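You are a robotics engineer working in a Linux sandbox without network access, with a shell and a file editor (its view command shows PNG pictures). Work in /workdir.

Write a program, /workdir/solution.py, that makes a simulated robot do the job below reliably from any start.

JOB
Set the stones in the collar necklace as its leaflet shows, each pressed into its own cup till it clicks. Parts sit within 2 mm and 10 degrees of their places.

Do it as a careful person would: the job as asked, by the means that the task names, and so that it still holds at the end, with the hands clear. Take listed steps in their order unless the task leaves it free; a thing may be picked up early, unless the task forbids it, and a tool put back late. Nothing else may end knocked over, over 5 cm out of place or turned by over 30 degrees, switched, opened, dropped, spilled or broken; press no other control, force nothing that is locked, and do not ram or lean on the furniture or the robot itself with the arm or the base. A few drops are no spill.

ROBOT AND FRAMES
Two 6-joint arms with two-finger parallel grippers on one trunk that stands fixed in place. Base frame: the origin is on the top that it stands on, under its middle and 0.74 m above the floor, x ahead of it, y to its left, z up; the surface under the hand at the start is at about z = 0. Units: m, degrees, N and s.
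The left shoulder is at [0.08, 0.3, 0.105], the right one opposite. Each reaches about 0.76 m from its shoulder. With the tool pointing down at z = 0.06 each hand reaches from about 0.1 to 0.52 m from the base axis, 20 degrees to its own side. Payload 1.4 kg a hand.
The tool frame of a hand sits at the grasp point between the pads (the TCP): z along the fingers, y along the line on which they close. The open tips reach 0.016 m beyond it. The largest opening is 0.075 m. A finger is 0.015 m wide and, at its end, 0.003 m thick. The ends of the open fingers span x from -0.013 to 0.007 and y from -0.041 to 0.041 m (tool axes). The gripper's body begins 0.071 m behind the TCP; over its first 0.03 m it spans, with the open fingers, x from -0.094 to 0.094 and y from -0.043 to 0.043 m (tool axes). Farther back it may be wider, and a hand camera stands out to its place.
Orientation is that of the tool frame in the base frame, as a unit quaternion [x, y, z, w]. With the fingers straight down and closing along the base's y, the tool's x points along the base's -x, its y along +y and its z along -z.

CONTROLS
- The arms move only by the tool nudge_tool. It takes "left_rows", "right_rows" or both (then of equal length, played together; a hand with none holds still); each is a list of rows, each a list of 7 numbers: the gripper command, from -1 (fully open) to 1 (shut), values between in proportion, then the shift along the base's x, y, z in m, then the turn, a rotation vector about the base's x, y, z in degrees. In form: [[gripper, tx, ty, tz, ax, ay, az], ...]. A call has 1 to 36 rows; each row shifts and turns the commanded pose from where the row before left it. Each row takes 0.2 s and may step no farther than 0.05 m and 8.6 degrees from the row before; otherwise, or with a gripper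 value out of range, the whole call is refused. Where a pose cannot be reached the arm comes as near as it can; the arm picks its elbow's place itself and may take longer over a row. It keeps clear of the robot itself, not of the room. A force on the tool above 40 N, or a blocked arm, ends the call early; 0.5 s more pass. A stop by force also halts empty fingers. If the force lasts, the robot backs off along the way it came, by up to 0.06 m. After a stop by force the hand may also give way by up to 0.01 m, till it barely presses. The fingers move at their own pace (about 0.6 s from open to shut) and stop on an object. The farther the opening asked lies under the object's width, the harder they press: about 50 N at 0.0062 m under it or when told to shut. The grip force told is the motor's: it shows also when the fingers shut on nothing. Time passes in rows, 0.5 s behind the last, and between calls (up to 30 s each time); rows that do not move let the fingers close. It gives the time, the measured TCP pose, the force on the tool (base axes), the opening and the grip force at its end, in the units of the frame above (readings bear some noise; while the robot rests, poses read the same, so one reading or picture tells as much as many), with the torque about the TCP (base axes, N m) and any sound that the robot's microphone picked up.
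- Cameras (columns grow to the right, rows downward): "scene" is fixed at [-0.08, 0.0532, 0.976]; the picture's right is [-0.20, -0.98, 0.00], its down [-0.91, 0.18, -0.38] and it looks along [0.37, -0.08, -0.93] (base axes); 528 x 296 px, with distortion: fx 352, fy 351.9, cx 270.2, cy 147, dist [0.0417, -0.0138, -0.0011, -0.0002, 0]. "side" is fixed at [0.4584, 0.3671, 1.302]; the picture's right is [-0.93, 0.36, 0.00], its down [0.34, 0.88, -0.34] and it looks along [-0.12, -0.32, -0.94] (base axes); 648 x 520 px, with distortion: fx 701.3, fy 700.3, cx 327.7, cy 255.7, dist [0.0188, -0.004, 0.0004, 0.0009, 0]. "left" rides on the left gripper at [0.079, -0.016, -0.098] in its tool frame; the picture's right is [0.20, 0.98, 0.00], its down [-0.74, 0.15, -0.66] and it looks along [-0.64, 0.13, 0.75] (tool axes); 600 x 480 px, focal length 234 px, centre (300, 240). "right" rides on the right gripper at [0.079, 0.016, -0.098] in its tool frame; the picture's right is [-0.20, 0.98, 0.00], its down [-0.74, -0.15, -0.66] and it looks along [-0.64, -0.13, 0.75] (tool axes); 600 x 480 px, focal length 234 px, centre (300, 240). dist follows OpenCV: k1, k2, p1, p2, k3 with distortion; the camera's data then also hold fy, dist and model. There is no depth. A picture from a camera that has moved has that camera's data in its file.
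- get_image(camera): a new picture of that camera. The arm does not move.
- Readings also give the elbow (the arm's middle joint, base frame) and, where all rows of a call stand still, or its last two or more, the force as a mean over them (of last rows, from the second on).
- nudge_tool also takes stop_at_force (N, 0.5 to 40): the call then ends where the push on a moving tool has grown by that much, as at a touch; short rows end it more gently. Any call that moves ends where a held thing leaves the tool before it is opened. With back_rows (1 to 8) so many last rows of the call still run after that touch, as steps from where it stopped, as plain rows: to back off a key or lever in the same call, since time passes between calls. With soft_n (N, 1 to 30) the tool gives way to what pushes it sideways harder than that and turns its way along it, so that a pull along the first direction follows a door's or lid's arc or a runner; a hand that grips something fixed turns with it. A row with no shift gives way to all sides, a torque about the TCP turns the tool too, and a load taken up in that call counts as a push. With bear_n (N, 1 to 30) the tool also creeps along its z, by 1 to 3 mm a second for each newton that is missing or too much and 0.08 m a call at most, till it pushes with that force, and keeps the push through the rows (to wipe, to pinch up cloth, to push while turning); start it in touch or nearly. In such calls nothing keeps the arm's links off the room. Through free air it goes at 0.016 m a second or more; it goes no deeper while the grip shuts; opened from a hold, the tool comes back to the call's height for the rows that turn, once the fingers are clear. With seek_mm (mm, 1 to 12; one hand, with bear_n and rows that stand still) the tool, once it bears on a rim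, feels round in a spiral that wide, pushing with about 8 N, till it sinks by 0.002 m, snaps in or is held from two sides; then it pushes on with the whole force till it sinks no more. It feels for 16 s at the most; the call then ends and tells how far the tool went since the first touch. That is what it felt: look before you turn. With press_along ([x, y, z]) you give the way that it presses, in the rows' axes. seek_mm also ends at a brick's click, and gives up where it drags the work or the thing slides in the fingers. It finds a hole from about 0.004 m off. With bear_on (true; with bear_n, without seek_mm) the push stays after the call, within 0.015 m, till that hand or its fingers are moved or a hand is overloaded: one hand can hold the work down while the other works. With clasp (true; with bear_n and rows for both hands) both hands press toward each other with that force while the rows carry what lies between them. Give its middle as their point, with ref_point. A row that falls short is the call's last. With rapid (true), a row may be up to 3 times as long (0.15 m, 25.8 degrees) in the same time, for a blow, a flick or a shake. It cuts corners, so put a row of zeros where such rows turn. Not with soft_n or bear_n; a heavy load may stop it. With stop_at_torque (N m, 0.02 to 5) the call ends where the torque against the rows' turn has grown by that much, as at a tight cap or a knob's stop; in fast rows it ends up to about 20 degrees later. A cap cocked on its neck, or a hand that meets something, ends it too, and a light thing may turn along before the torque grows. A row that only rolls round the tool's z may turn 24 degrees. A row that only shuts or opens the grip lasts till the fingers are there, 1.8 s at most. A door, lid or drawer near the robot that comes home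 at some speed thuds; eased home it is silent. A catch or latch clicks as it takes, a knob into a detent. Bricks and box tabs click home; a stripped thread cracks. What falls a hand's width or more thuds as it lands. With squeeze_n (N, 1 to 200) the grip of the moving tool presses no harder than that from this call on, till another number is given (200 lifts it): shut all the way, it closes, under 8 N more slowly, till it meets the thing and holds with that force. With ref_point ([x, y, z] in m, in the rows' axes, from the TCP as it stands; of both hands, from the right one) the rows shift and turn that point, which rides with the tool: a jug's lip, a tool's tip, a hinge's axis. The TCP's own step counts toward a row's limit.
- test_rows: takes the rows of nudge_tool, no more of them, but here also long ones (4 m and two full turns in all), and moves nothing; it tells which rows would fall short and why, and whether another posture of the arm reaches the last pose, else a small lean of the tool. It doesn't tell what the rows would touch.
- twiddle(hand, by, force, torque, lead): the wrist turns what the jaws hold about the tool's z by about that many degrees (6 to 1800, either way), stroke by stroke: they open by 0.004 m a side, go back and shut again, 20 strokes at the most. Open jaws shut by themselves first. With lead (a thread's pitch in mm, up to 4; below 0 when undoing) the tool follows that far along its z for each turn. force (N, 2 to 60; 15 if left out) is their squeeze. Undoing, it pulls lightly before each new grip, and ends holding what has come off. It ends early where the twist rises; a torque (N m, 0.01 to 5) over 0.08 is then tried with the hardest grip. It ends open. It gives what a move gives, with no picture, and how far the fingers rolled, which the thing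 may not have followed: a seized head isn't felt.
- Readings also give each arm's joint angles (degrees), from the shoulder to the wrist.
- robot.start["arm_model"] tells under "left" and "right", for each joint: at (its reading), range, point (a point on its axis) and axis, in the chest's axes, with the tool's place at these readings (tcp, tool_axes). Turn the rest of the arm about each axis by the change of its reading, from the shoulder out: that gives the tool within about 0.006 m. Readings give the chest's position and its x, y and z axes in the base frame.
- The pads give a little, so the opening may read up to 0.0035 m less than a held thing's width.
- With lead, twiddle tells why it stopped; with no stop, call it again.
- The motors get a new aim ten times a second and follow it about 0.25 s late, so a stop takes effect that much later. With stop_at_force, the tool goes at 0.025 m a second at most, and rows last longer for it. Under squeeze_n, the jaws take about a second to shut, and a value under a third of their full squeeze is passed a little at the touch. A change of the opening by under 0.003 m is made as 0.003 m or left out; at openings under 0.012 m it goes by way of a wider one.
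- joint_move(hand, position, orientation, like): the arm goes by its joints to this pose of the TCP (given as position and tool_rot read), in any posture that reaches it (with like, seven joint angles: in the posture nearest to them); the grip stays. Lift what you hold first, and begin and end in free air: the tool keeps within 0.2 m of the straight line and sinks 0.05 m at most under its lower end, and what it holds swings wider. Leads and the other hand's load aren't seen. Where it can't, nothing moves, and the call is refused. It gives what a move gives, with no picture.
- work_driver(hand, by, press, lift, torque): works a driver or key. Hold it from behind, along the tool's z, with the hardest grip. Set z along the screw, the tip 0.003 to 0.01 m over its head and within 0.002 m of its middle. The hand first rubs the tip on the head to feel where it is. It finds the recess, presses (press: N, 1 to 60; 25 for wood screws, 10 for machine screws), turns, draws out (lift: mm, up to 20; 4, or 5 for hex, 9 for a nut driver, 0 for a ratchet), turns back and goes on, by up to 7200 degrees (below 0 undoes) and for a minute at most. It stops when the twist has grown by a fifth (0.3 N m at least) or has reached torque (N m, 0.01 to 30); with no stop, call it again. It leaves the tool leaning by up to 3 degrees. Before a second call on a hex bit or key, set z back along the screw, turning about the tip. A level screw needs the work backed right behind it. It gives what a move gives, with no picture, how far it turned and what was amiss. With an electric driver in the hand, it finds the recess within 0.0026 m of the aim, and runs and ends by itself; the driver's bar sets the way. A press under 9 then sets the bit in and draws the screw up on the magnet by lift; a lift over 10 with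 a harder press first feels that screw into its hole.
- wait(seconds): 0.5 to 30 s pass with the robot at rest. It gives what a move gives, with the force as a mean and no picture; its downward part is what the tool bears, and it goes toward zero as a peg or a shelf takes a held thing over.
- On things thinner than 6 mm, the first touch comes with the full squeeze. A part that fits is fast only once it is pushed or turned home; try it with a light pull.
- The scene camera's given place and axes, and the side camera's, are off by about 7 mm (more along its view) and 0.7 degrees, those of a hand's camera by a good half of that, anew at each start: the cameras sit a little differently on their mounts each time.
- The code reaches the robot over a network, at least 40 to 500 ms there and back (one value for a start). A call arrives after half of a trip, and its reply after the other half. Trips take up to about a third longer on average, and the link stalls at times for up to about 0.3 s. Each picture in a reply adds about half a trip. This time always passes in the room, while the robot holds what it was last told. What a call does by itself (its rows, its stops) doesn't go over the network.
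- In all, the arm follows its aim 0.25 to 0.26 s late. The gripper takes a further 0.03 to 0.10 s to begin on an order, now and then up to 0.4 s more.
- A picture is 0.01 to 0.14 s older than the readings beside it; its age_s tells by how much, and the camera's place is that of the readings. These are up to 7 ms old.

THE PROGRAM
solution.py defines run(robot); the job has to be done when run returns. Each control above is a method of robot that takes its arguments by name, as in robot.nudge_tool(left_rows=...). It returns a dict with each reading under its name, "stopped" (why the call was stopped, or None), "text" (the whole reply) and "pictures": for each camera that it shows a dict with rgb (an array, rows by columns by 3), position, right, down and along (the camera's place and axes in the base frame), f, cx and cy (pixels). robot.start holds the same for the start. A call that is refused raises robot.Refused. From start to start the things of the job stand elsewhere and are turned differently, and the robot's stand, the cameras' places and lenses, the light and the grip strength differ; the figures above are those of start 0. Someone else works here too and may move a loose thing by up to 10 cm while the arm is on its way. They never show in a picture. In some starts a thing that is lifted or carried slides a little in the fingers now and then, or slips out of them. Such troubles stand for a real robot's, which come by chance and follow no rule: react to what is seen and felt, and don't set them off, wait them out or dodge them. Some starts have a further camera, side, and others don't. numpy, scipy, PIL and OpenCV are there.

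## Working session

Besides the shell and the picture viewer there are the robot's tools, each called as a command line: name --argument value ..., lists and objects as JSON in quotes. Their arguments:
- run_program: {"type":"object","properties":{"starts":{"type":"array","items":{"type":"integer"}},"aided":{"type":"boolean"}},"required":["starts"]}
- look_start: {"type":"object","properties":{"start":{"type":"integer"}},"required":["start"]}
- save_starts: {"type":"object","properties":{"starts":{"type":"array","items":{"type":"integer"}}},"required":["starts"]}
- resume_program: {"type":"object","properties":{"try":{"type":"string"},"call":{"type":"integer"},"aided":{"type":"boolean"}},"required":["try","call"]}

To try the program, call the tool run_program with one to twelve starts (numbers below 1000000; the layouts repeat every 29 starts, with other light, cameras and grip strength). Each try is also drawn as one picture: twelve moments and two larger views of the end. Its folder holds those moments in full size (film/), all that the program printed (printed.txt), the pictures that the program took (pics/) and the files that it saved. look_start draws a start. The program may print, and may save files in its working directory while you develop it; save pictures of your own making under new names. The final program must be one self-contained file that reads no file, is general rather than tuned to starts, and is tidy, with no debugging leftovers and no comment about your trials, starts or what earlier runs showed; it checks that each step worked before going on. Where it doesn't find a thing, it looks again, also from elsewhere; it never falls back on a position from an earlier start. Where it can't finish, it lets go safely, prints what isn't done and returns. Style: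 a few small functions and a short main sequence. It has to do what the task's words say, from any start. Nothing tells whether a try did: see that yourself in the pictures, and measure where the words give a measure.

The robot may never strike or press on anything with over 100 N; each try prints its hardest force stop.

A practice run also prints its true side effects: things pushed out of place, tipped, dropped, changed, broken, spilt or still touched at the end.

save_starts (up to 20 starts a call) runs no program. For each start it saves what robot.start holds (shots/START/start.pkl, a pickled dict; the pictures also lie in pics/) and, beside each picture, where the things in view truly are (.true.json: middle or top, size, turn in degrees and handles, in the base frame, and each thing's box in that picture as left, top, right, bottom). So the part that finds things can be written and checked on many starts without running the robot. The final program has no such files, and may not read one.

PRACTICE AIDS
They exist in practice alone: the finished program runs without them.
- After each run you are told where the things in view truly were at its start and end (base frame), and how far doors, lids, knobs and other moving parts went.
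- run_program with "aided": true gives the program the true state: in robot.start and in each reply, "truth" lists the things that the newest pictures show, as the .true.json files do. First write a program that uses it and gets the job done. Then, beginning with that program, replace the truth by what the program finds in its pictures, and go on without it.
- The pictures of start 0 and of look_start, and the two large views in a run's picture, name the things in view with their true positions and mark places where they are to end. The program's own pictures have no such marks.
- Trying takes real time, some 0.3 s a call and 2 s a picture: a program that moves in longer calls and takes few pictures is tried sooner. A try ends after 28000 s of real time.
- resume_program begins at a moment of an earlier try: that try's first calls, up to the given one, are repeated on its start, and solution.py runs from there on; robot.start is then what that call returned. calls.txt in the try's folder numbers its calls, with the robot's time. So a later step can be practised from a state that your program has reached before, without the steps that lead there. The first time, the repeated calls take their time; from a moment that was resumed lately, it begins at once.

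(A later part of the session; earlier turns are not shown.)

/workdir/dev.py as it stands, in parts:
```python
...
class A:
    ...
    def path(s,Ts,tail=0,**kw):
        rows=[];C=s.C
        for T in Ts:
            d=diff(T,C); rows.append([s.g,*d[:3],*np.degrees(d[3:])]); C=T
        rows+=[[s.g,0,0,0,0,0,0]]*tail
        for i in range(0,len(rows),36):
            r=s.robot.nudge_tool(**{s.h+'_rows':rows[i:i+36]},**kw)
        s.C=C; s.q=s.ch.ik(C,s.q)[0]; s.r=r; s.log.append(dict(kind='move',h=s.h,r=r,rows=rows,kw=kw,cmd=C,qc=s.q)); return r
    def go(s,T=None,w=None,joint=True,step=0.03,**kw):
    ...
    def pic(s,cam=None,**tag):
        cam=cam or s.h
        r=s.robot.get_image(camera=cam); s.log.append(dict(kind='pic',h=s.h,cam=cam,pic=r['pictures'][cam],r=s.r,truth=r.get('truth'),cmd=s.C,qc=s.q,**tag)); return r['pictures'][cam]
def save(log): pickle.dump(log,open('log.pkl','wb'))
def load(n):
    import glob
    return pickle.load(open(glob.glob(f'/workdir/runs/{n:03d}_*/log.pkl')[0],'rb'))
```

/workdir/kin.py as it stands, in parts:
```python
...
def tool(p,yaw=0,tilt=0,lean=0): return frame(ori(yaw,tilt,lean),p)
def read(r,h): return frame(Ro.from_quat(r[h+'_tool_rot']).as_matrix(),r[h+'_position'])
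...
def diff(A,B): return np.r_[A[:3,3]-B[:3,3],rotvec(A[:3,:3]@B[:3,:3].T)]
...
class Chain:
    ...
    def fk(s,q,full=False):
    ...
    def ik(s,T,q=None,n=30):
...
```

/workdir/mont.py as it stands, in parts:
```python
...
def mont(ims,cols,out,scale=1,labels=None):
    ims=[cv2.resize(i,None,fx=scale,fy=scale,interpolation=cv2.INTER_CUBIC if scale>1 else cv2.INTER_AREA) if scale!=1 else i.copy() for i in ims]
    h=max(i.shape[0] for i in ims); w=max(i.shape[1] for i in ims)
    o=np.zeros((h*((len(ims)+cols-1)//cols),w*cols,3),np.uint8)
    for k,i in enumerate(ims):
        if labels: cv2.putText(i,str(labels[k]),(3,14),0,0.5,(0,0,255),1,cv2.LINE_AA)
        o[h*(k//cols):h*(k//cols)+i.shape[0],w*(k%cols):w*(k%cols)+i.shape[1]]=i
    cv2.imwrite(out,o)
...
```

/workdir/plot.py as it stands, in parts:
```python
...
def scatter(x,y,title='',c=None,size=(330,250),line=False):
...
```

View /workdir/tmp/a.png

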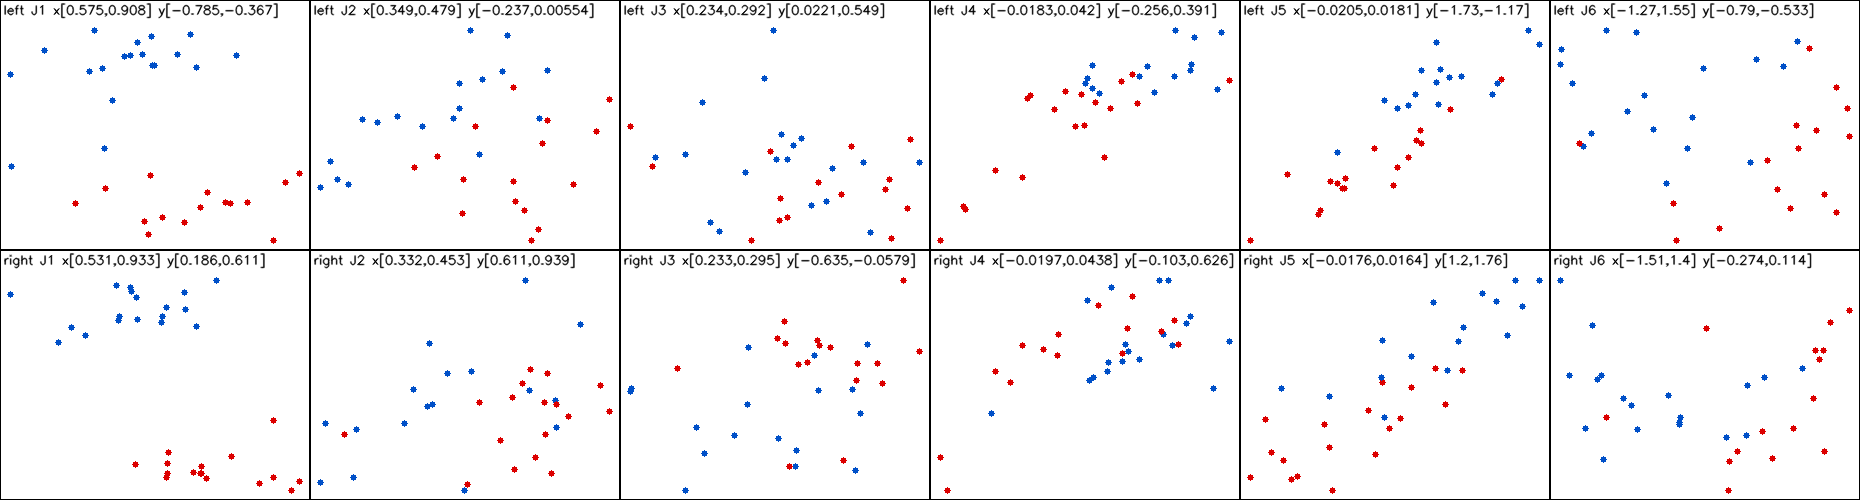

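```bash
cd /workdir
cat > solution.py <<'E'
import sys; sys.path.insert(0,'/workdir')
from dev import *
DL=np.radians([.2,.7,.6,.4,.5,.4])
def run(robot):
    log=[]; L=A(robot,'left',log); R=A(robot,'right',log)
    rng=np.random.default_rng(0)
    c=np.array([t['centre'] for t in robot.get_image(camera='side')['truth'] if t['name']=='blue oval stone'][0])
    for a,sg in ((L,1),(R,-1)):
        home=a.C
        a.go(tool([0.28,sg*0.25,0.11],-sg*30,10))
        a.go(tool([0.14,sg*0.12,0.07],-sg*90,-10))
        for w in (0.075,0.05,0.03,0.016,0.0):
            a.go(w=w,tail=4); a.pic(tag='finger')
        a.go(tool([0.25,sg*0.1,0.09],-sg*30,0),w=0.075)
        k=0
        while k<12:
            p=np.r_[np.array([0.33,0])+rng.uniform(-0.05,0.05,2),rng.uniform(0.06,0.11)]
            T=tool(p,-sg*40+rng.uniform(-95,95),rng.uniform(-15,35),rng.uniform(-15,15))
            if a.ch.ik(T,a.q)[1]<3 or a.ch.fk((a.q+a.ch.ik(T,a.q)[0])/2)[2,3]<0.055: continue
            a.go(T,tail=3); a.pic(tag='collar'); k+=1
        if sg==1:
            T=tool([0.33,0.05,0.06],-30,0); a.go(T); q=a.q; J=a.ch.fk(q,True)[1]
            dq=np.linalg.solve(J,[0,0,-0.008,0,0,0]); s=np.where(dq>=-1e-3,1,-1); print(np.degrees(dq))
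            for n in (2,4,8):
              for rep in range(3):
                back=s*np.maximum(abs(dq),DL*2.5)
                a.path([a.ch.fk(q+s*DL-back)]*2+[a.ch.fk(q+s*DL-back*(1-k/n)) for k in range(1,n+1)])
                e=lambda T:np.round(diff(T,a.ch.fk(q))[:3]*1000,1)
                o=[n,e(read(a.r,a.h)),np.round(np.degrees(a.ch.ik(read(a.r,a.h),q)[0]-q),2)]
                a.pic(tag='rep')
                if rep==2:
                    for k in range(2): r=robot.wait(seconds=2); o.append(e(read(r,a.h))); a.pic(tag='rep')
                print(*o)
        a.go(tool([0.3,sg*0.2,0.11],0,10)); a.go(home,w=0.075)
    save(log)
E
```

```text
(no output)
```

run_program --starts '[1,5,12]' --aided true

```text
start 1: the program ran to its end; ended at 179 s after 110 calls; force stops 0; side effects: none; picture: runs/007_start1/film.png
truly, at the start (base frame, m): teal round stone middle [0.362, 0.146, 0.018], turned -170.0 degrees; teal round stone middle [0.295, 0.196, 0.018], turned -26.0 degrees; teal round stone middle [0.425, -0.202, 0.018], turned -86.0 degrees; red round stone middle [0.127, 0.097, 0.008], turned -90.0 degrees; red round stone middle [0.325, -0.223, 0.018], turned 32.0 degrees; white round stone middle [0.155, -0.243, 0.008], turned -1.0 degrees; white round stone middle [0.393, -0.147, 0.018], turned -12.0 degrees; purple square stone middle [0.445, 0.126, 0.017], turned -177.0 degrees; purple square stone middle [0.149, 0.247, 0.007], turned -134.0 degrees; green square stone middle [0.188, -0.199, 0.017], turned -45.0 degrees; green square stone middle [0.337, 0.195, 0.017], turned -103.0 degrees; blue oval stone middle [0.127, 0.164, 0.008], turned -163.0 degrees; pink drop stone middle [0.116, -0.186, 0.008], turned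 5.0 degrees; short brown ring cone middle [0.625, 0.295, 0.028], turned -90.0 degrees; short white ring cone middle [0.625, -0.395, 0.028], turned -90.0 degrees; short beige ring cone middle [0.625, 0.405, 0.028], turned -90.0 degrees
truly, at the end (base frame, m): teal round stone middle [0.362, 0.146, 0.018], turned -170.0 degrees; teal round stone middle [0.295, 0.196, 0.018], turned -26.0 degrees; teal round stone middle [0.425, -0.202, 0.018], turned -86.0 degrees; red round stone middle [0.127, 0.097, 0.008], turned -90.0 degrees; red round stone middle [0.325, -0.223, 0.018], turned 32.0 degrees; white round stone middle [0.155, -0.243, 0.008], turned -1.0 degrees; white round stone middle [0.393, -0.147, 0.018], turned -12.0 degrees; purple square stone middle [0.445, 0.126, 0.017], turned -177.0 degrees; purple square stone middle [0.149, 0.247, 0.007], turned -134.0 degrees; green square stone middle [0.188, -0.199, 0.017], turned -45.0 degrees; green square stone middle [0.337, 0.195, 0.017], turned -103.0 degrees; blue oval stone middle [0.127, 0.164, 0.008], turned -163.0 degrees; pink drop stone middle [0.116, -0.186, 0.008], turned 5.0 degrees; short brown ring cone middle [0.625, 0.295, 0.028], turned -90.0 degrees; short white ring cone middle [0.625, -0.395, 0.028], turned -90.0 degrees; tall brown ring cone middle [0.655, 0.34, 0.04], turned -90.0 degrees
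[-8.64579129e-17  2.16608312e-01  1.49115328e+00 -1.70776160e+00
  3.29863846e-22 -8.64604781e-17]
2 [-1.7 -0.8  1. ] [ 0.31 -0.4   0.36 -0.16  0.1   0.04]
2 [-1.4  0.4  0.1] [ 0.08 -0.21  0.32 -0.01 -0.05 -0.05]
2 [-2.2 -0.3 -0.5] [ 0.17 -0.28  0.56 -0.23 -0.15  0.16] [-2.4 -0.2 -0.6] [-2.5 -0.2 -0.8]
4 [-2.9  0.5 -3.1] [ 0.23 -0.09  0.92 -0.42  0.05  0.32]
4 [-1.6  0.3 -1.3] [ 0.18 -0.35  0.83 -0.53  0.15  0.16]
4 [-2.5  0.9 -1. ] [ 0.11 -0.35  0.81 -0.26 -0.1  -0.02] [-2.6  1.  -1.2] [-2.7  0.9 -1.4]
8 [-2.1 -0.2 -1.8] [ 0.16 -0.12  0.64 -0.36 -0.2  -0.11]
8 [-2.1  1.3 -3.7] [ 0.04 -0.11  1.08 -0.61 -0.05  0.02]
8 [-1.2  0.3 -2.5] [ 0.11 -0.03  0.64 -0.46  0.05 -0.01] [-1.3  0.3 -2.6] [-1.3  0.4 -2.8]

start 5: the program ran to its end; ended at 174 s after 110 calls; force stops 0; side effects: none; picture: runs/007_start5/film.png
truly, at the start (base frame, m): teal round stone middle [0.431, 0.145, 0.018], turned 22.0 degrees; teal round stone middle [0.509, 0.196, 0.008], turned 42.0 degrees; teal round stone middle [0.521, -0.181, 0.008], turned -2.0 degrees; red round stone middle [0.335, 0.207, 0.018], turned 158.0 degrees; red round stone middle [0.366, -0.223, 0.018], turned -89.0 degrees; white round stone middle [0.195, -0.075, 0.008], turned 79.0 degrees; white round stone middle [0.412, -0.187, 0.018], turned 70.0 degrees; purple square stone middle [0.454, -0.17, 0.017], turned 1.0 degrees; purple square stone middle [0.275, 0.28, 0.007], turned 141.0 degrees; green square stone middle [0.222, -0.212, 0.017], turned 125.0 degrees; green square stone middle [0.486, 0.145, 0.017], turned 108.0 degrees; blue oval stone middle [0.181, 0.138, 0.008], turned -69.0 degrees; pink drop stone middle [0.289, -0.205, 0.018], turned 17.0 degrees; teal t-shirt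 middle [0.356, -0.562, 0.036], its own corners (two of the hem, then the upper outer ends) [[0.36, -0.641, 0.005], [0.352, -0.569, 0.005], [0.454, -0.513, 0.005], [0.279, -0.617, 0.005]], the middle of its top edge [0.379, -0.478, 0.009], 20% lying open; white basket middle [0.365, -0.565, 0.043], turned 0.0 degrees; short brown ring cone middle [0.675, 0.295, 0.028], turned -90.0 degrees
truly, at the end (base frame, m): teal round stone middle [0.431, 0.145, 0.018], turned 22.0 degrees; teal round stone middle [0.509, 0.196, 0.008], turned 42.0 degrees; teal round stone middle [0.521, -0.181, 0.008], turned -2.0 degrees; red round stone middle [0.335, 0.207, 0.018], turned 158.0 degrees; red round stone middle [0.366, -0.223, 0.018], turned -89.0 degrees; white round stone middle [0.195, -0.075, 0.008], turned 79.0 degrees; white round stone middle [0.412, -0.187, 0.018], turned 70.0 degrees; purple square stone middle [0.454, -0.17, 0.017], turned 1.0 degrees; purple square stone middle [0.275, 0.28, 0.007], turned 141.0 degrees; green square stone middle [0.222, -0.212, 0.017], turned 125.0 degrees; green square stone middle [0.486, 0.145, 0.017], turned 108.0 degrees; blue oval stone middle [0.181, 0.138, 0.008], turned -69.0 degrees; pink drop stone middle [0.289, -0.205, 0.018], turned 17.0 degrees; teal t-shirt middle [0.356, -0.562, 0.036], its own corners (two of the hem, then the upper outer ends) [[0.36, -0.641, 0.005], [0.352, -0.569, 0.005], [0.454, -0.513, 0.005], [0.279, -0.617, 0.005]], the middle of its top edge [0.379, -0.478, 0.009], 20% lying open; white basket middle [0.365, -0.565, 0.043], turned 0.0 degrees; short brown ring cone middle [0.675, 0.295, 0.028], turned -90.0 degrees
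[ 1.44104834e-16  2.16195207e-01  1.49143273e+00 -1.70762794e+00
  1.42100070e-16  1.43924215e-16]
2 [-1.5 -0.2 -1.3] [ 0.23  0.12  0.16  0.03  0.1  -0.04]
2 [-1.3  0.3 -1. ] [ 0.08  0.12  0.11  0.13 -0.05 -0.05]
2 [-1.8 -0.3 -2. ] [ 0.1   0.05  0.44 -0.23 -0.26  0.08] [-1.8 -0.1 -2.2] [-1.8 -0.  -2.3]
4 [-1.3 -0.  -0.8] [ 0.09  0.    0.22 -0.01 -0.1  -0.04]
4 [-1.5 -0.1 -1.1] [ 0.14 -0.11  0.45 -0.23 -0.05  0.01]
4 [-1.1 -0.5 -0.5] [ 0.17 -0.1   0.27 -0.17  0.    0.04] [-1.2 -0.3 -0.7] [-1.3 -0.3 -0.9]
8 [-1.5  0.2 -1.8] [ 0.21 -0.03  0.49 -0.25  0.15 -0.06]
8 [-0.7  0.7 -2.2] [ 0.07  0.04  0.47 -0.31  0.15 -0.06]
8 [-1.6  0.9 -3. ] [ 0.14  0.14  0.55 -0.22  0.15 -0.12] [-1.7  0.9 -3.1] [-1.8  1.  -3.2]

start 12: the program ran to its end; ended at 195 s after 110 calls; force stops 0; side effects: none; picture: runs/007_start12/film.png
truly, at the start (base frame, m): teal round stone middle [0.336, 0.241, 0.018], turned 15.0 degrees; teal round stone middle [0.486, 0.167, 0.018], turned 126.0 degrees; teal round stone middle [0.474, -0.128, 0.018], turned 53.0 degrees; red round stone middle [0.294, 0.195, 0.018], turned 16.0 degrees; red round stone middle [0.404, -0.127, 0.018], turned -46.0 degrees; white round stone middle [0.357, -0.277, 0.008], turned 70.0 degrees; white round stone middle [0.488, -0.163, 0.018], turned -15.0 degrees; purple square stone middle [0.496, 0.23, 0.017], turned 0.0 degrees; purple square stone middle [0.225, 0.193, 0.017], turned 11.0 degrees; green square stone middle [0.3, -0.14, 0.017], turned 70.0 degrees; green square stone middle [0.413, 0.241, 0.017], turned -76.0 degrees; blue oval stone middle [0.165, 0.236, 0.008], turned -31.0 degrees; pink drop stone middle [0.203, -0.056, 0.008], turned -50.0 degrees; teal t-shirt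 middle [0.356, -0.512, 0.036], its own corners (two of the hem, then the upper outer ends) [[0.36, -0.591, 0.005], [0.352, -0.519, 0.005], [0.454, -0.463, 0.005], [0.279, -0.567, 0.005]], the middle of its top edge [0.379, -0.428, 0.009], 20% lying open; white basket middle [0.365, -0.515, 0.043], turned 0.0 degrees; black project board middle [0.36, 0.03, 0.01], turned -90.0 degrees
truly, at the end (base frame, m): teal round stone middle [0.336, 0.241, 0.018], turned 15.0 degrees; teal round stone middle [0.486, 0.167, 0.018], turned 126.0 degrees; teal round stone middle [0.474, -0.128, 0.018], turned 53.0 degrees; red round stone middle [0.294, 0.195, 0.018], turned 16.0 degrees; red round stone middle [0.404, -0.127, 0.018], turned -46.0 degrees; white round stone middle [0.357, -0.277, 0.008], turned 70.0 degrees; white round stone middle [0.488, -0.163, 0.018], turned -15.0 degrees; purple square stone middle [0.496, 0.23, 0.017], turned 0.0 degrees; purple square stone middle [0.225, 0.193, 0.017], turned 11.0 degrees; green square stone middle [0.3, -0.14, 0.017], turned 70.0 degrees; green square stone middle [0.413, 0.241, 0.017], turned -76.0 degrees; blue oval stone middle [0.165, 0.236, 0.008], turned -31.0 degrees; pink drop stone middle [0.203, -0.056, 0.008], turned -50.0 degrees; teal t-shirt middle [0.356, -0.512, 0.036], its own corners (two of the hem, then the upper outer ends) [[0.36, -0.591, 0.005], [0.352, -0.519, 0.005], [0.454, -0.463, 0.005], [0.279, -0.567, 0.005]], the middle of its top edge [0.379, -0.428, 0.009], 20% lying open; white basket middle [0.365, -0.515, 0.043], turned 0.0 degrees; black project board middle [0.36, 0.03, 0.01], turned -90.0 degrees
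[-5.80095092e-17  2.14334414e-01  1.49423771e+00 -1.70857213e+00
 -1.42262357e-16 -5.75159414e-17]
2 [-0.1  0.1  0.4] [ 0.09 -0.09  0.03  0.    0.15 -0.18]
2 [-0.8 -0.4 -1.3] [ 0.19 -0.09  0.43 -0.39  0.15  0.04]
2 [-1.3  0.3 -2.3] [ 0.14 -0.16  0.78 -0.57  0.1   0.02] [-1.5  0.4 -2.6] [-1.6  0.5 -2.7]
4 [-0.8  0.3 -1.3] [ 0.22 -0.1   0.44 -0.3   0.36 -0.05]
4 [-2.8  0.8 -3.4] [ 0.23 -0.21  1.16 -0.64  0.1   0.1 ]
4 [-1.1  0.4 -2. ] [ 0.15 -0.21  0.77 -0.57  0.26  0.25] [-1.3  0.5 -2.2] [-1.4  0.5 -2.4]
8 [-0.7  0.9 -2.7] [ 0.1  -0.04  0.69 -0.5   0.31  0.08]
8 [-1.4 -0.1 -1.9] [ 0.25 -0.07  0.55 -0.38  0.21 -0.02]
8 [-2.5  0.6 -4. ] [ 0.19 -0.16  1.21 -0.79  0.    0.03] [-2.5  0.7 -4.1] [-2.6  0.7 -4.2]
```

```bash
cd /workdir; cat > solution.py <<'E'
import sys; sys.path.insert(0,'/workdir')
from dev import *
DL=np.radians([.2,.7,.6,.4,.5,.4])
def run(robot):
    log=[]; a=A(robot,'left',log)
    rng=np.random.default_rng(0)
    a.go(tool([0.28,0.25,0.11],-30,10))
    T=tool([0.33,0.05,0.07],-30,0); a.go(T); q=a.q.copy()
    def tag(t): log[-1]['tag']=t
    for k in range(6): a.path([a.C]); tag('zero')
    off=np.zeros(6)
    for sg in (1,-1,-1,1):
        for k in range(14):
            off=off+sg*np.radians([.05,.1,-.1,.1,.1,.1]); a.path([a.ch.fk(q+off)]); tag('ramp')
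    for name,amp,n in (('d8',1.8,8),('d16',1.8,16),('d16b',2.5,16),('d30',2.0,30),('h16',1.8,8)):
        for rep in range(6):
            qt=q+np.radians(rng.uniform(-.5,.5,6))
            Ts=[a.ch.fk(qt+DL*[1,1,-1,1,1,1]*amp*(1-k/n)*(-1)**k) for k in range(n+1)]
            if name=='h16': Ts=[t for t in Ts for _ in (0,1)]
            a.path(Ts); tag(name)
    save(log)
E
```

```text
(no output)
```

run_program --starts '[12]'

```text
start 12: the program ran to its end; ended at 196 s after 94 calls; force stops 0; side effects: none; picture: runs/008_start12/film.png
truly, at the start (base frame, m): teal round stone middle [0.336, 0.241, 0.018], turned 15.0 degrees; teal round stone middle [0.486, 0.167, 0.018], turned 126.0 degrees; teal round stone middle [0.474, -0.128, 0.018], turned 53.0 degrees; red round stone middle [0.294, 0.195, 0.018], turned 16.0 degrees; red round stone middle [0.404, -0.127, 0.018], turned -46.0 degrees; white round stone middle [0.357, -0.277, 0.008], turned 70.0 degrees; white round stone middle [0.488, -0.163, 0.018], turned -15.0 degrees; purple square stone middle [0.496, 0.23, 0.017], turned 0.0 degrees; purple square stone middle [0.225, 0.193, 0.017], turned 11.0 degrees; green square stone middle [0.3, -0.14, 0.017], turned 70.0 degrees; green square stone middle [0.413, 0.241, 0.017], turned -76.0 degrees; blue oval stone middle [0.165, 0.236, 0.008], turned -31.0 degrees; pink drop stone middle [0.203, -0.056, 0.008], turned -50.0 degrees; teal t-shirt middle [0.356, -0.512, 0.036], its own corners (two of the hem, then the upper outer ends) [[0.36, -0.591, 0.005], [0.352, -0.519, 0.005], [0.454, -0.463, 0.005], [0.279, -0.567, 0.005]], the middle of its top edge [0.379, -0.428, 0.009], 20% lying open; white basket middle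 [0.365, -0.515, 0.043], turned 0.0 degrees; black project board middle [0.36, 0.03, 0.01], turned -90.0 degrees
truly, at the end (base frame, m): teal round stone middle [0.336, 0.241, 0.018], turned 15.0 degrees; teal round stone middle [0.486, 0.167, 0.018], turned 126.0 degrees; teal round stone middle [0.474, -0.128, 0.018], turned 53.0 degrees; red round stone middle [0.294, 0.195, 0.018], turned 16.0 degrees; red round stone middle [0.404, -0.127, 0.018], turned -46.0 degrees; white round stone middle [0.357, -0.277, 0.008], turned 70.0 degrees; white round stone middle [0.488, -0.163, 0.018], turned -15.0 degrees; purple square stone middle [0.496, 0.23, 0.017], turned 0.0 degrees; purple square stone middle [0.225, 0.193, 0.017], turned 11.0 degrees; green square stone middle [0.3, -0.14, 0.017], turned 70.0 degrees; green square stone middle [0.413, 0.241, 0.017], turned -76.0 degrees; blue oval stone middle [0.165, 0.236, 0.008], turned -31.0 degrees; pink drop stone middle [0.203, -0.056, 0.008], turned -50.0 degrees; collar necklace middle [0.365, 0.03, 0.013], turned -90.0 degrees; black project board middle [0.36, 0.03, 0.01], turned -90.0 degrees; teal t-shirt middle [0.356, -0.512, 0.036], its own corners (two of the hem, then the upper outer ends) [[0.36, -0.591, 0.005], [0.352, -0.519, 0.005], [0.454, -0.463, 0.005], [0.279, -0.567, 0.005]], the middle of its top edge [0.379, -0.428, 0.009], 20% lying open
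```

```bash
cd /workdir; python3 - <<'E'
from dev import *; from plot import *; from mont import mont
np.set_printoptions(linewidth=200,suppress=True,precision=2)
L=load(8); ch=Chain(L[0]['r'],'left')
M=[e for e in L if 'tag' in e]
for e in M: e['q']=ch.ik(read(e['r'],'left'),e['qc'])[0]; e['d']=diff(read(e['r'],'left'),e['cmd'])[:3]*1000
for t in ('zero','d8','d16','d16b','d30','h16'):
    W=[e for e in M if e['tag']==t]; D=np.array([e['d'] for e in W]); Q=np.degrees([e['q']-e['qc'] for e in W])
    print(t,D.mean(0),D.std(0),Q.mean(0),Q.std(0))
    if t=='zero': print(D, np.array([e['r']['left_wrist_force'] for e in W]))
W=[e for e in M if e['tag']=='ramp']
ims=[scatter([np.degrees(e['qc'][j]) for e in W],[np.degrees(e['q'][j]) for e in W],f'J{j+1}',line=True,size=(420,330)) for j in range(6)]
mont(ims,3,'tmp/a.png')
E
```

```text
zero [-1.47 -0.1   3.4 ] [0.15 0.17 0.14] [ 0.05 -0.89  0.52 -0.2  -0.34 -0.33] [0.03 0.07 0.08 0.06 0.04 0.03]
[[-1.8  0.2  3.7]
 [-1.4 -0.   3.3]
 [-1.4 -0.1  3.3]
 [-1.4 -0.1  3.3]
 [-1.4 -0.3  3.4]
 [-1.4 -0.3  3.4]] [[-4.9  5.2 -1.9]
 [-4.5  4.5 -1.5]
 [-4.8  4.8 -2.5]
 [-4.3  5.1 -1.9]
 [-1.5  1.8 -0.9]
 [-2.5  3.9 -0.9]]
d8 [ 0.1   0.34 -0.63] [0.84 0.7  0.95] [-0.04  0.06  0.07 -0.04  0.05  0.12] [0.12 0.12 0.16 0.16 0.16 0.09]
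d16 [-0.64 -0.3  -0.84] [0.29 0.46 1.4 ] [ 0.14  0.1   0.06 -0.01  0.1   0.08] [0.06 0.23 0.15 0.14 0.06 0.11]
d16b [-0.91 -0.05 -1.09] [0.71 0.25 0.51] [0.12 0.15 0.06 0.06 0.06 0.06] [0.07 0.06 0.07 0.15 0.05 0.06]
d30 [-0.87 -0.65 -1.4 ] [0.53 0.46 0.63] [ 0.17  0.27 -0.06  0.07  0.06  0.17] [0.06 0.07 0.12 0.11 0.06 0.05]
h16 [-1.29 -0.73 -1.15] [0.95 0.38 0.71] [ 0.22  0.12  0.12 -0.03  0.03  0.11] [0.11 0.09 0.25 0.16 0.07 0.07]
```

View /workdir/tmp/a.png

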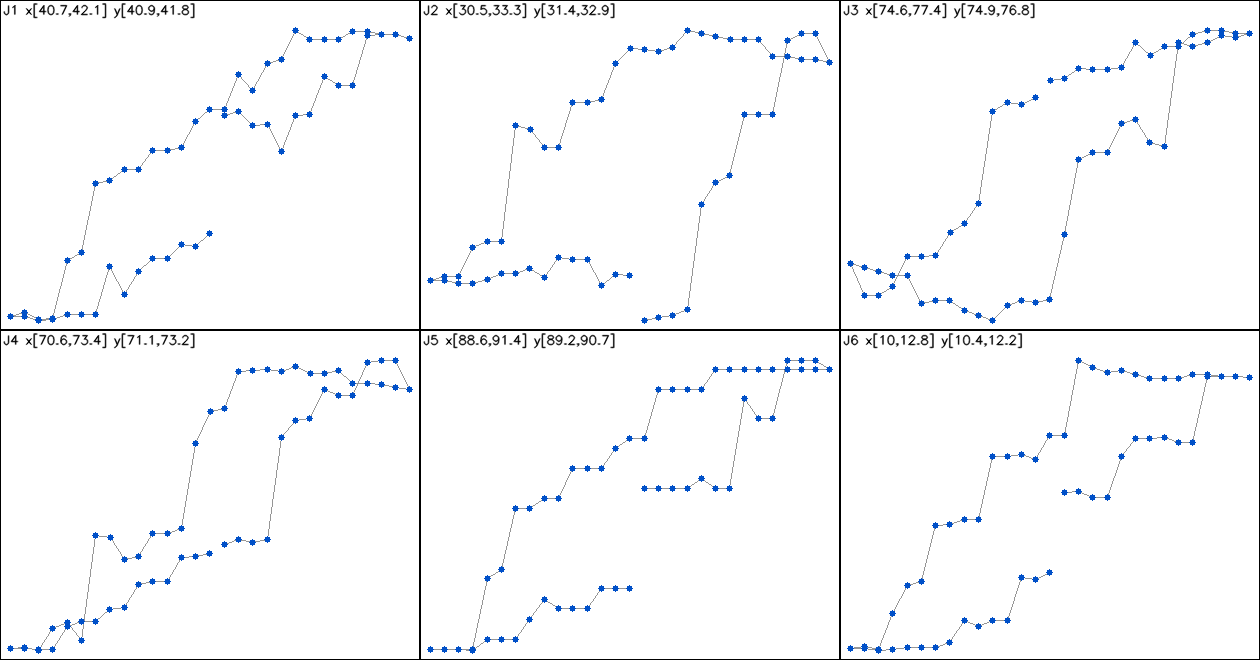

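```bash
cd /workdir
python3 - <<'E'
from dev import *; from mont import mont; import cv2
ims=[]
for s in (5,12):
    L=pickle.load(open(f'runs/007_start{s}/log.pkl','rb'))
    P=[e for e in L if e.get('tag')=='finger']
    for e in (P[0],P[3],P[8]) : ims.append(e['pic']['rgb'][170:390,170:430,::-1])
    print([e['r'][e['h']+'_grip_width'] for e in P])
mont(ims,3,'tmp/a.png',2.4)
E
```

```text
[0.075, 0.05, 0.03, 0.016, 0.0, 0.075, 0.05, 0.03, 0.016, 0.0]
[0.075, 0.0499, 0.0301, 0.0161, 0.0, 0.075, 0.0499, 0.0301, 0.0161, 0.0]
```

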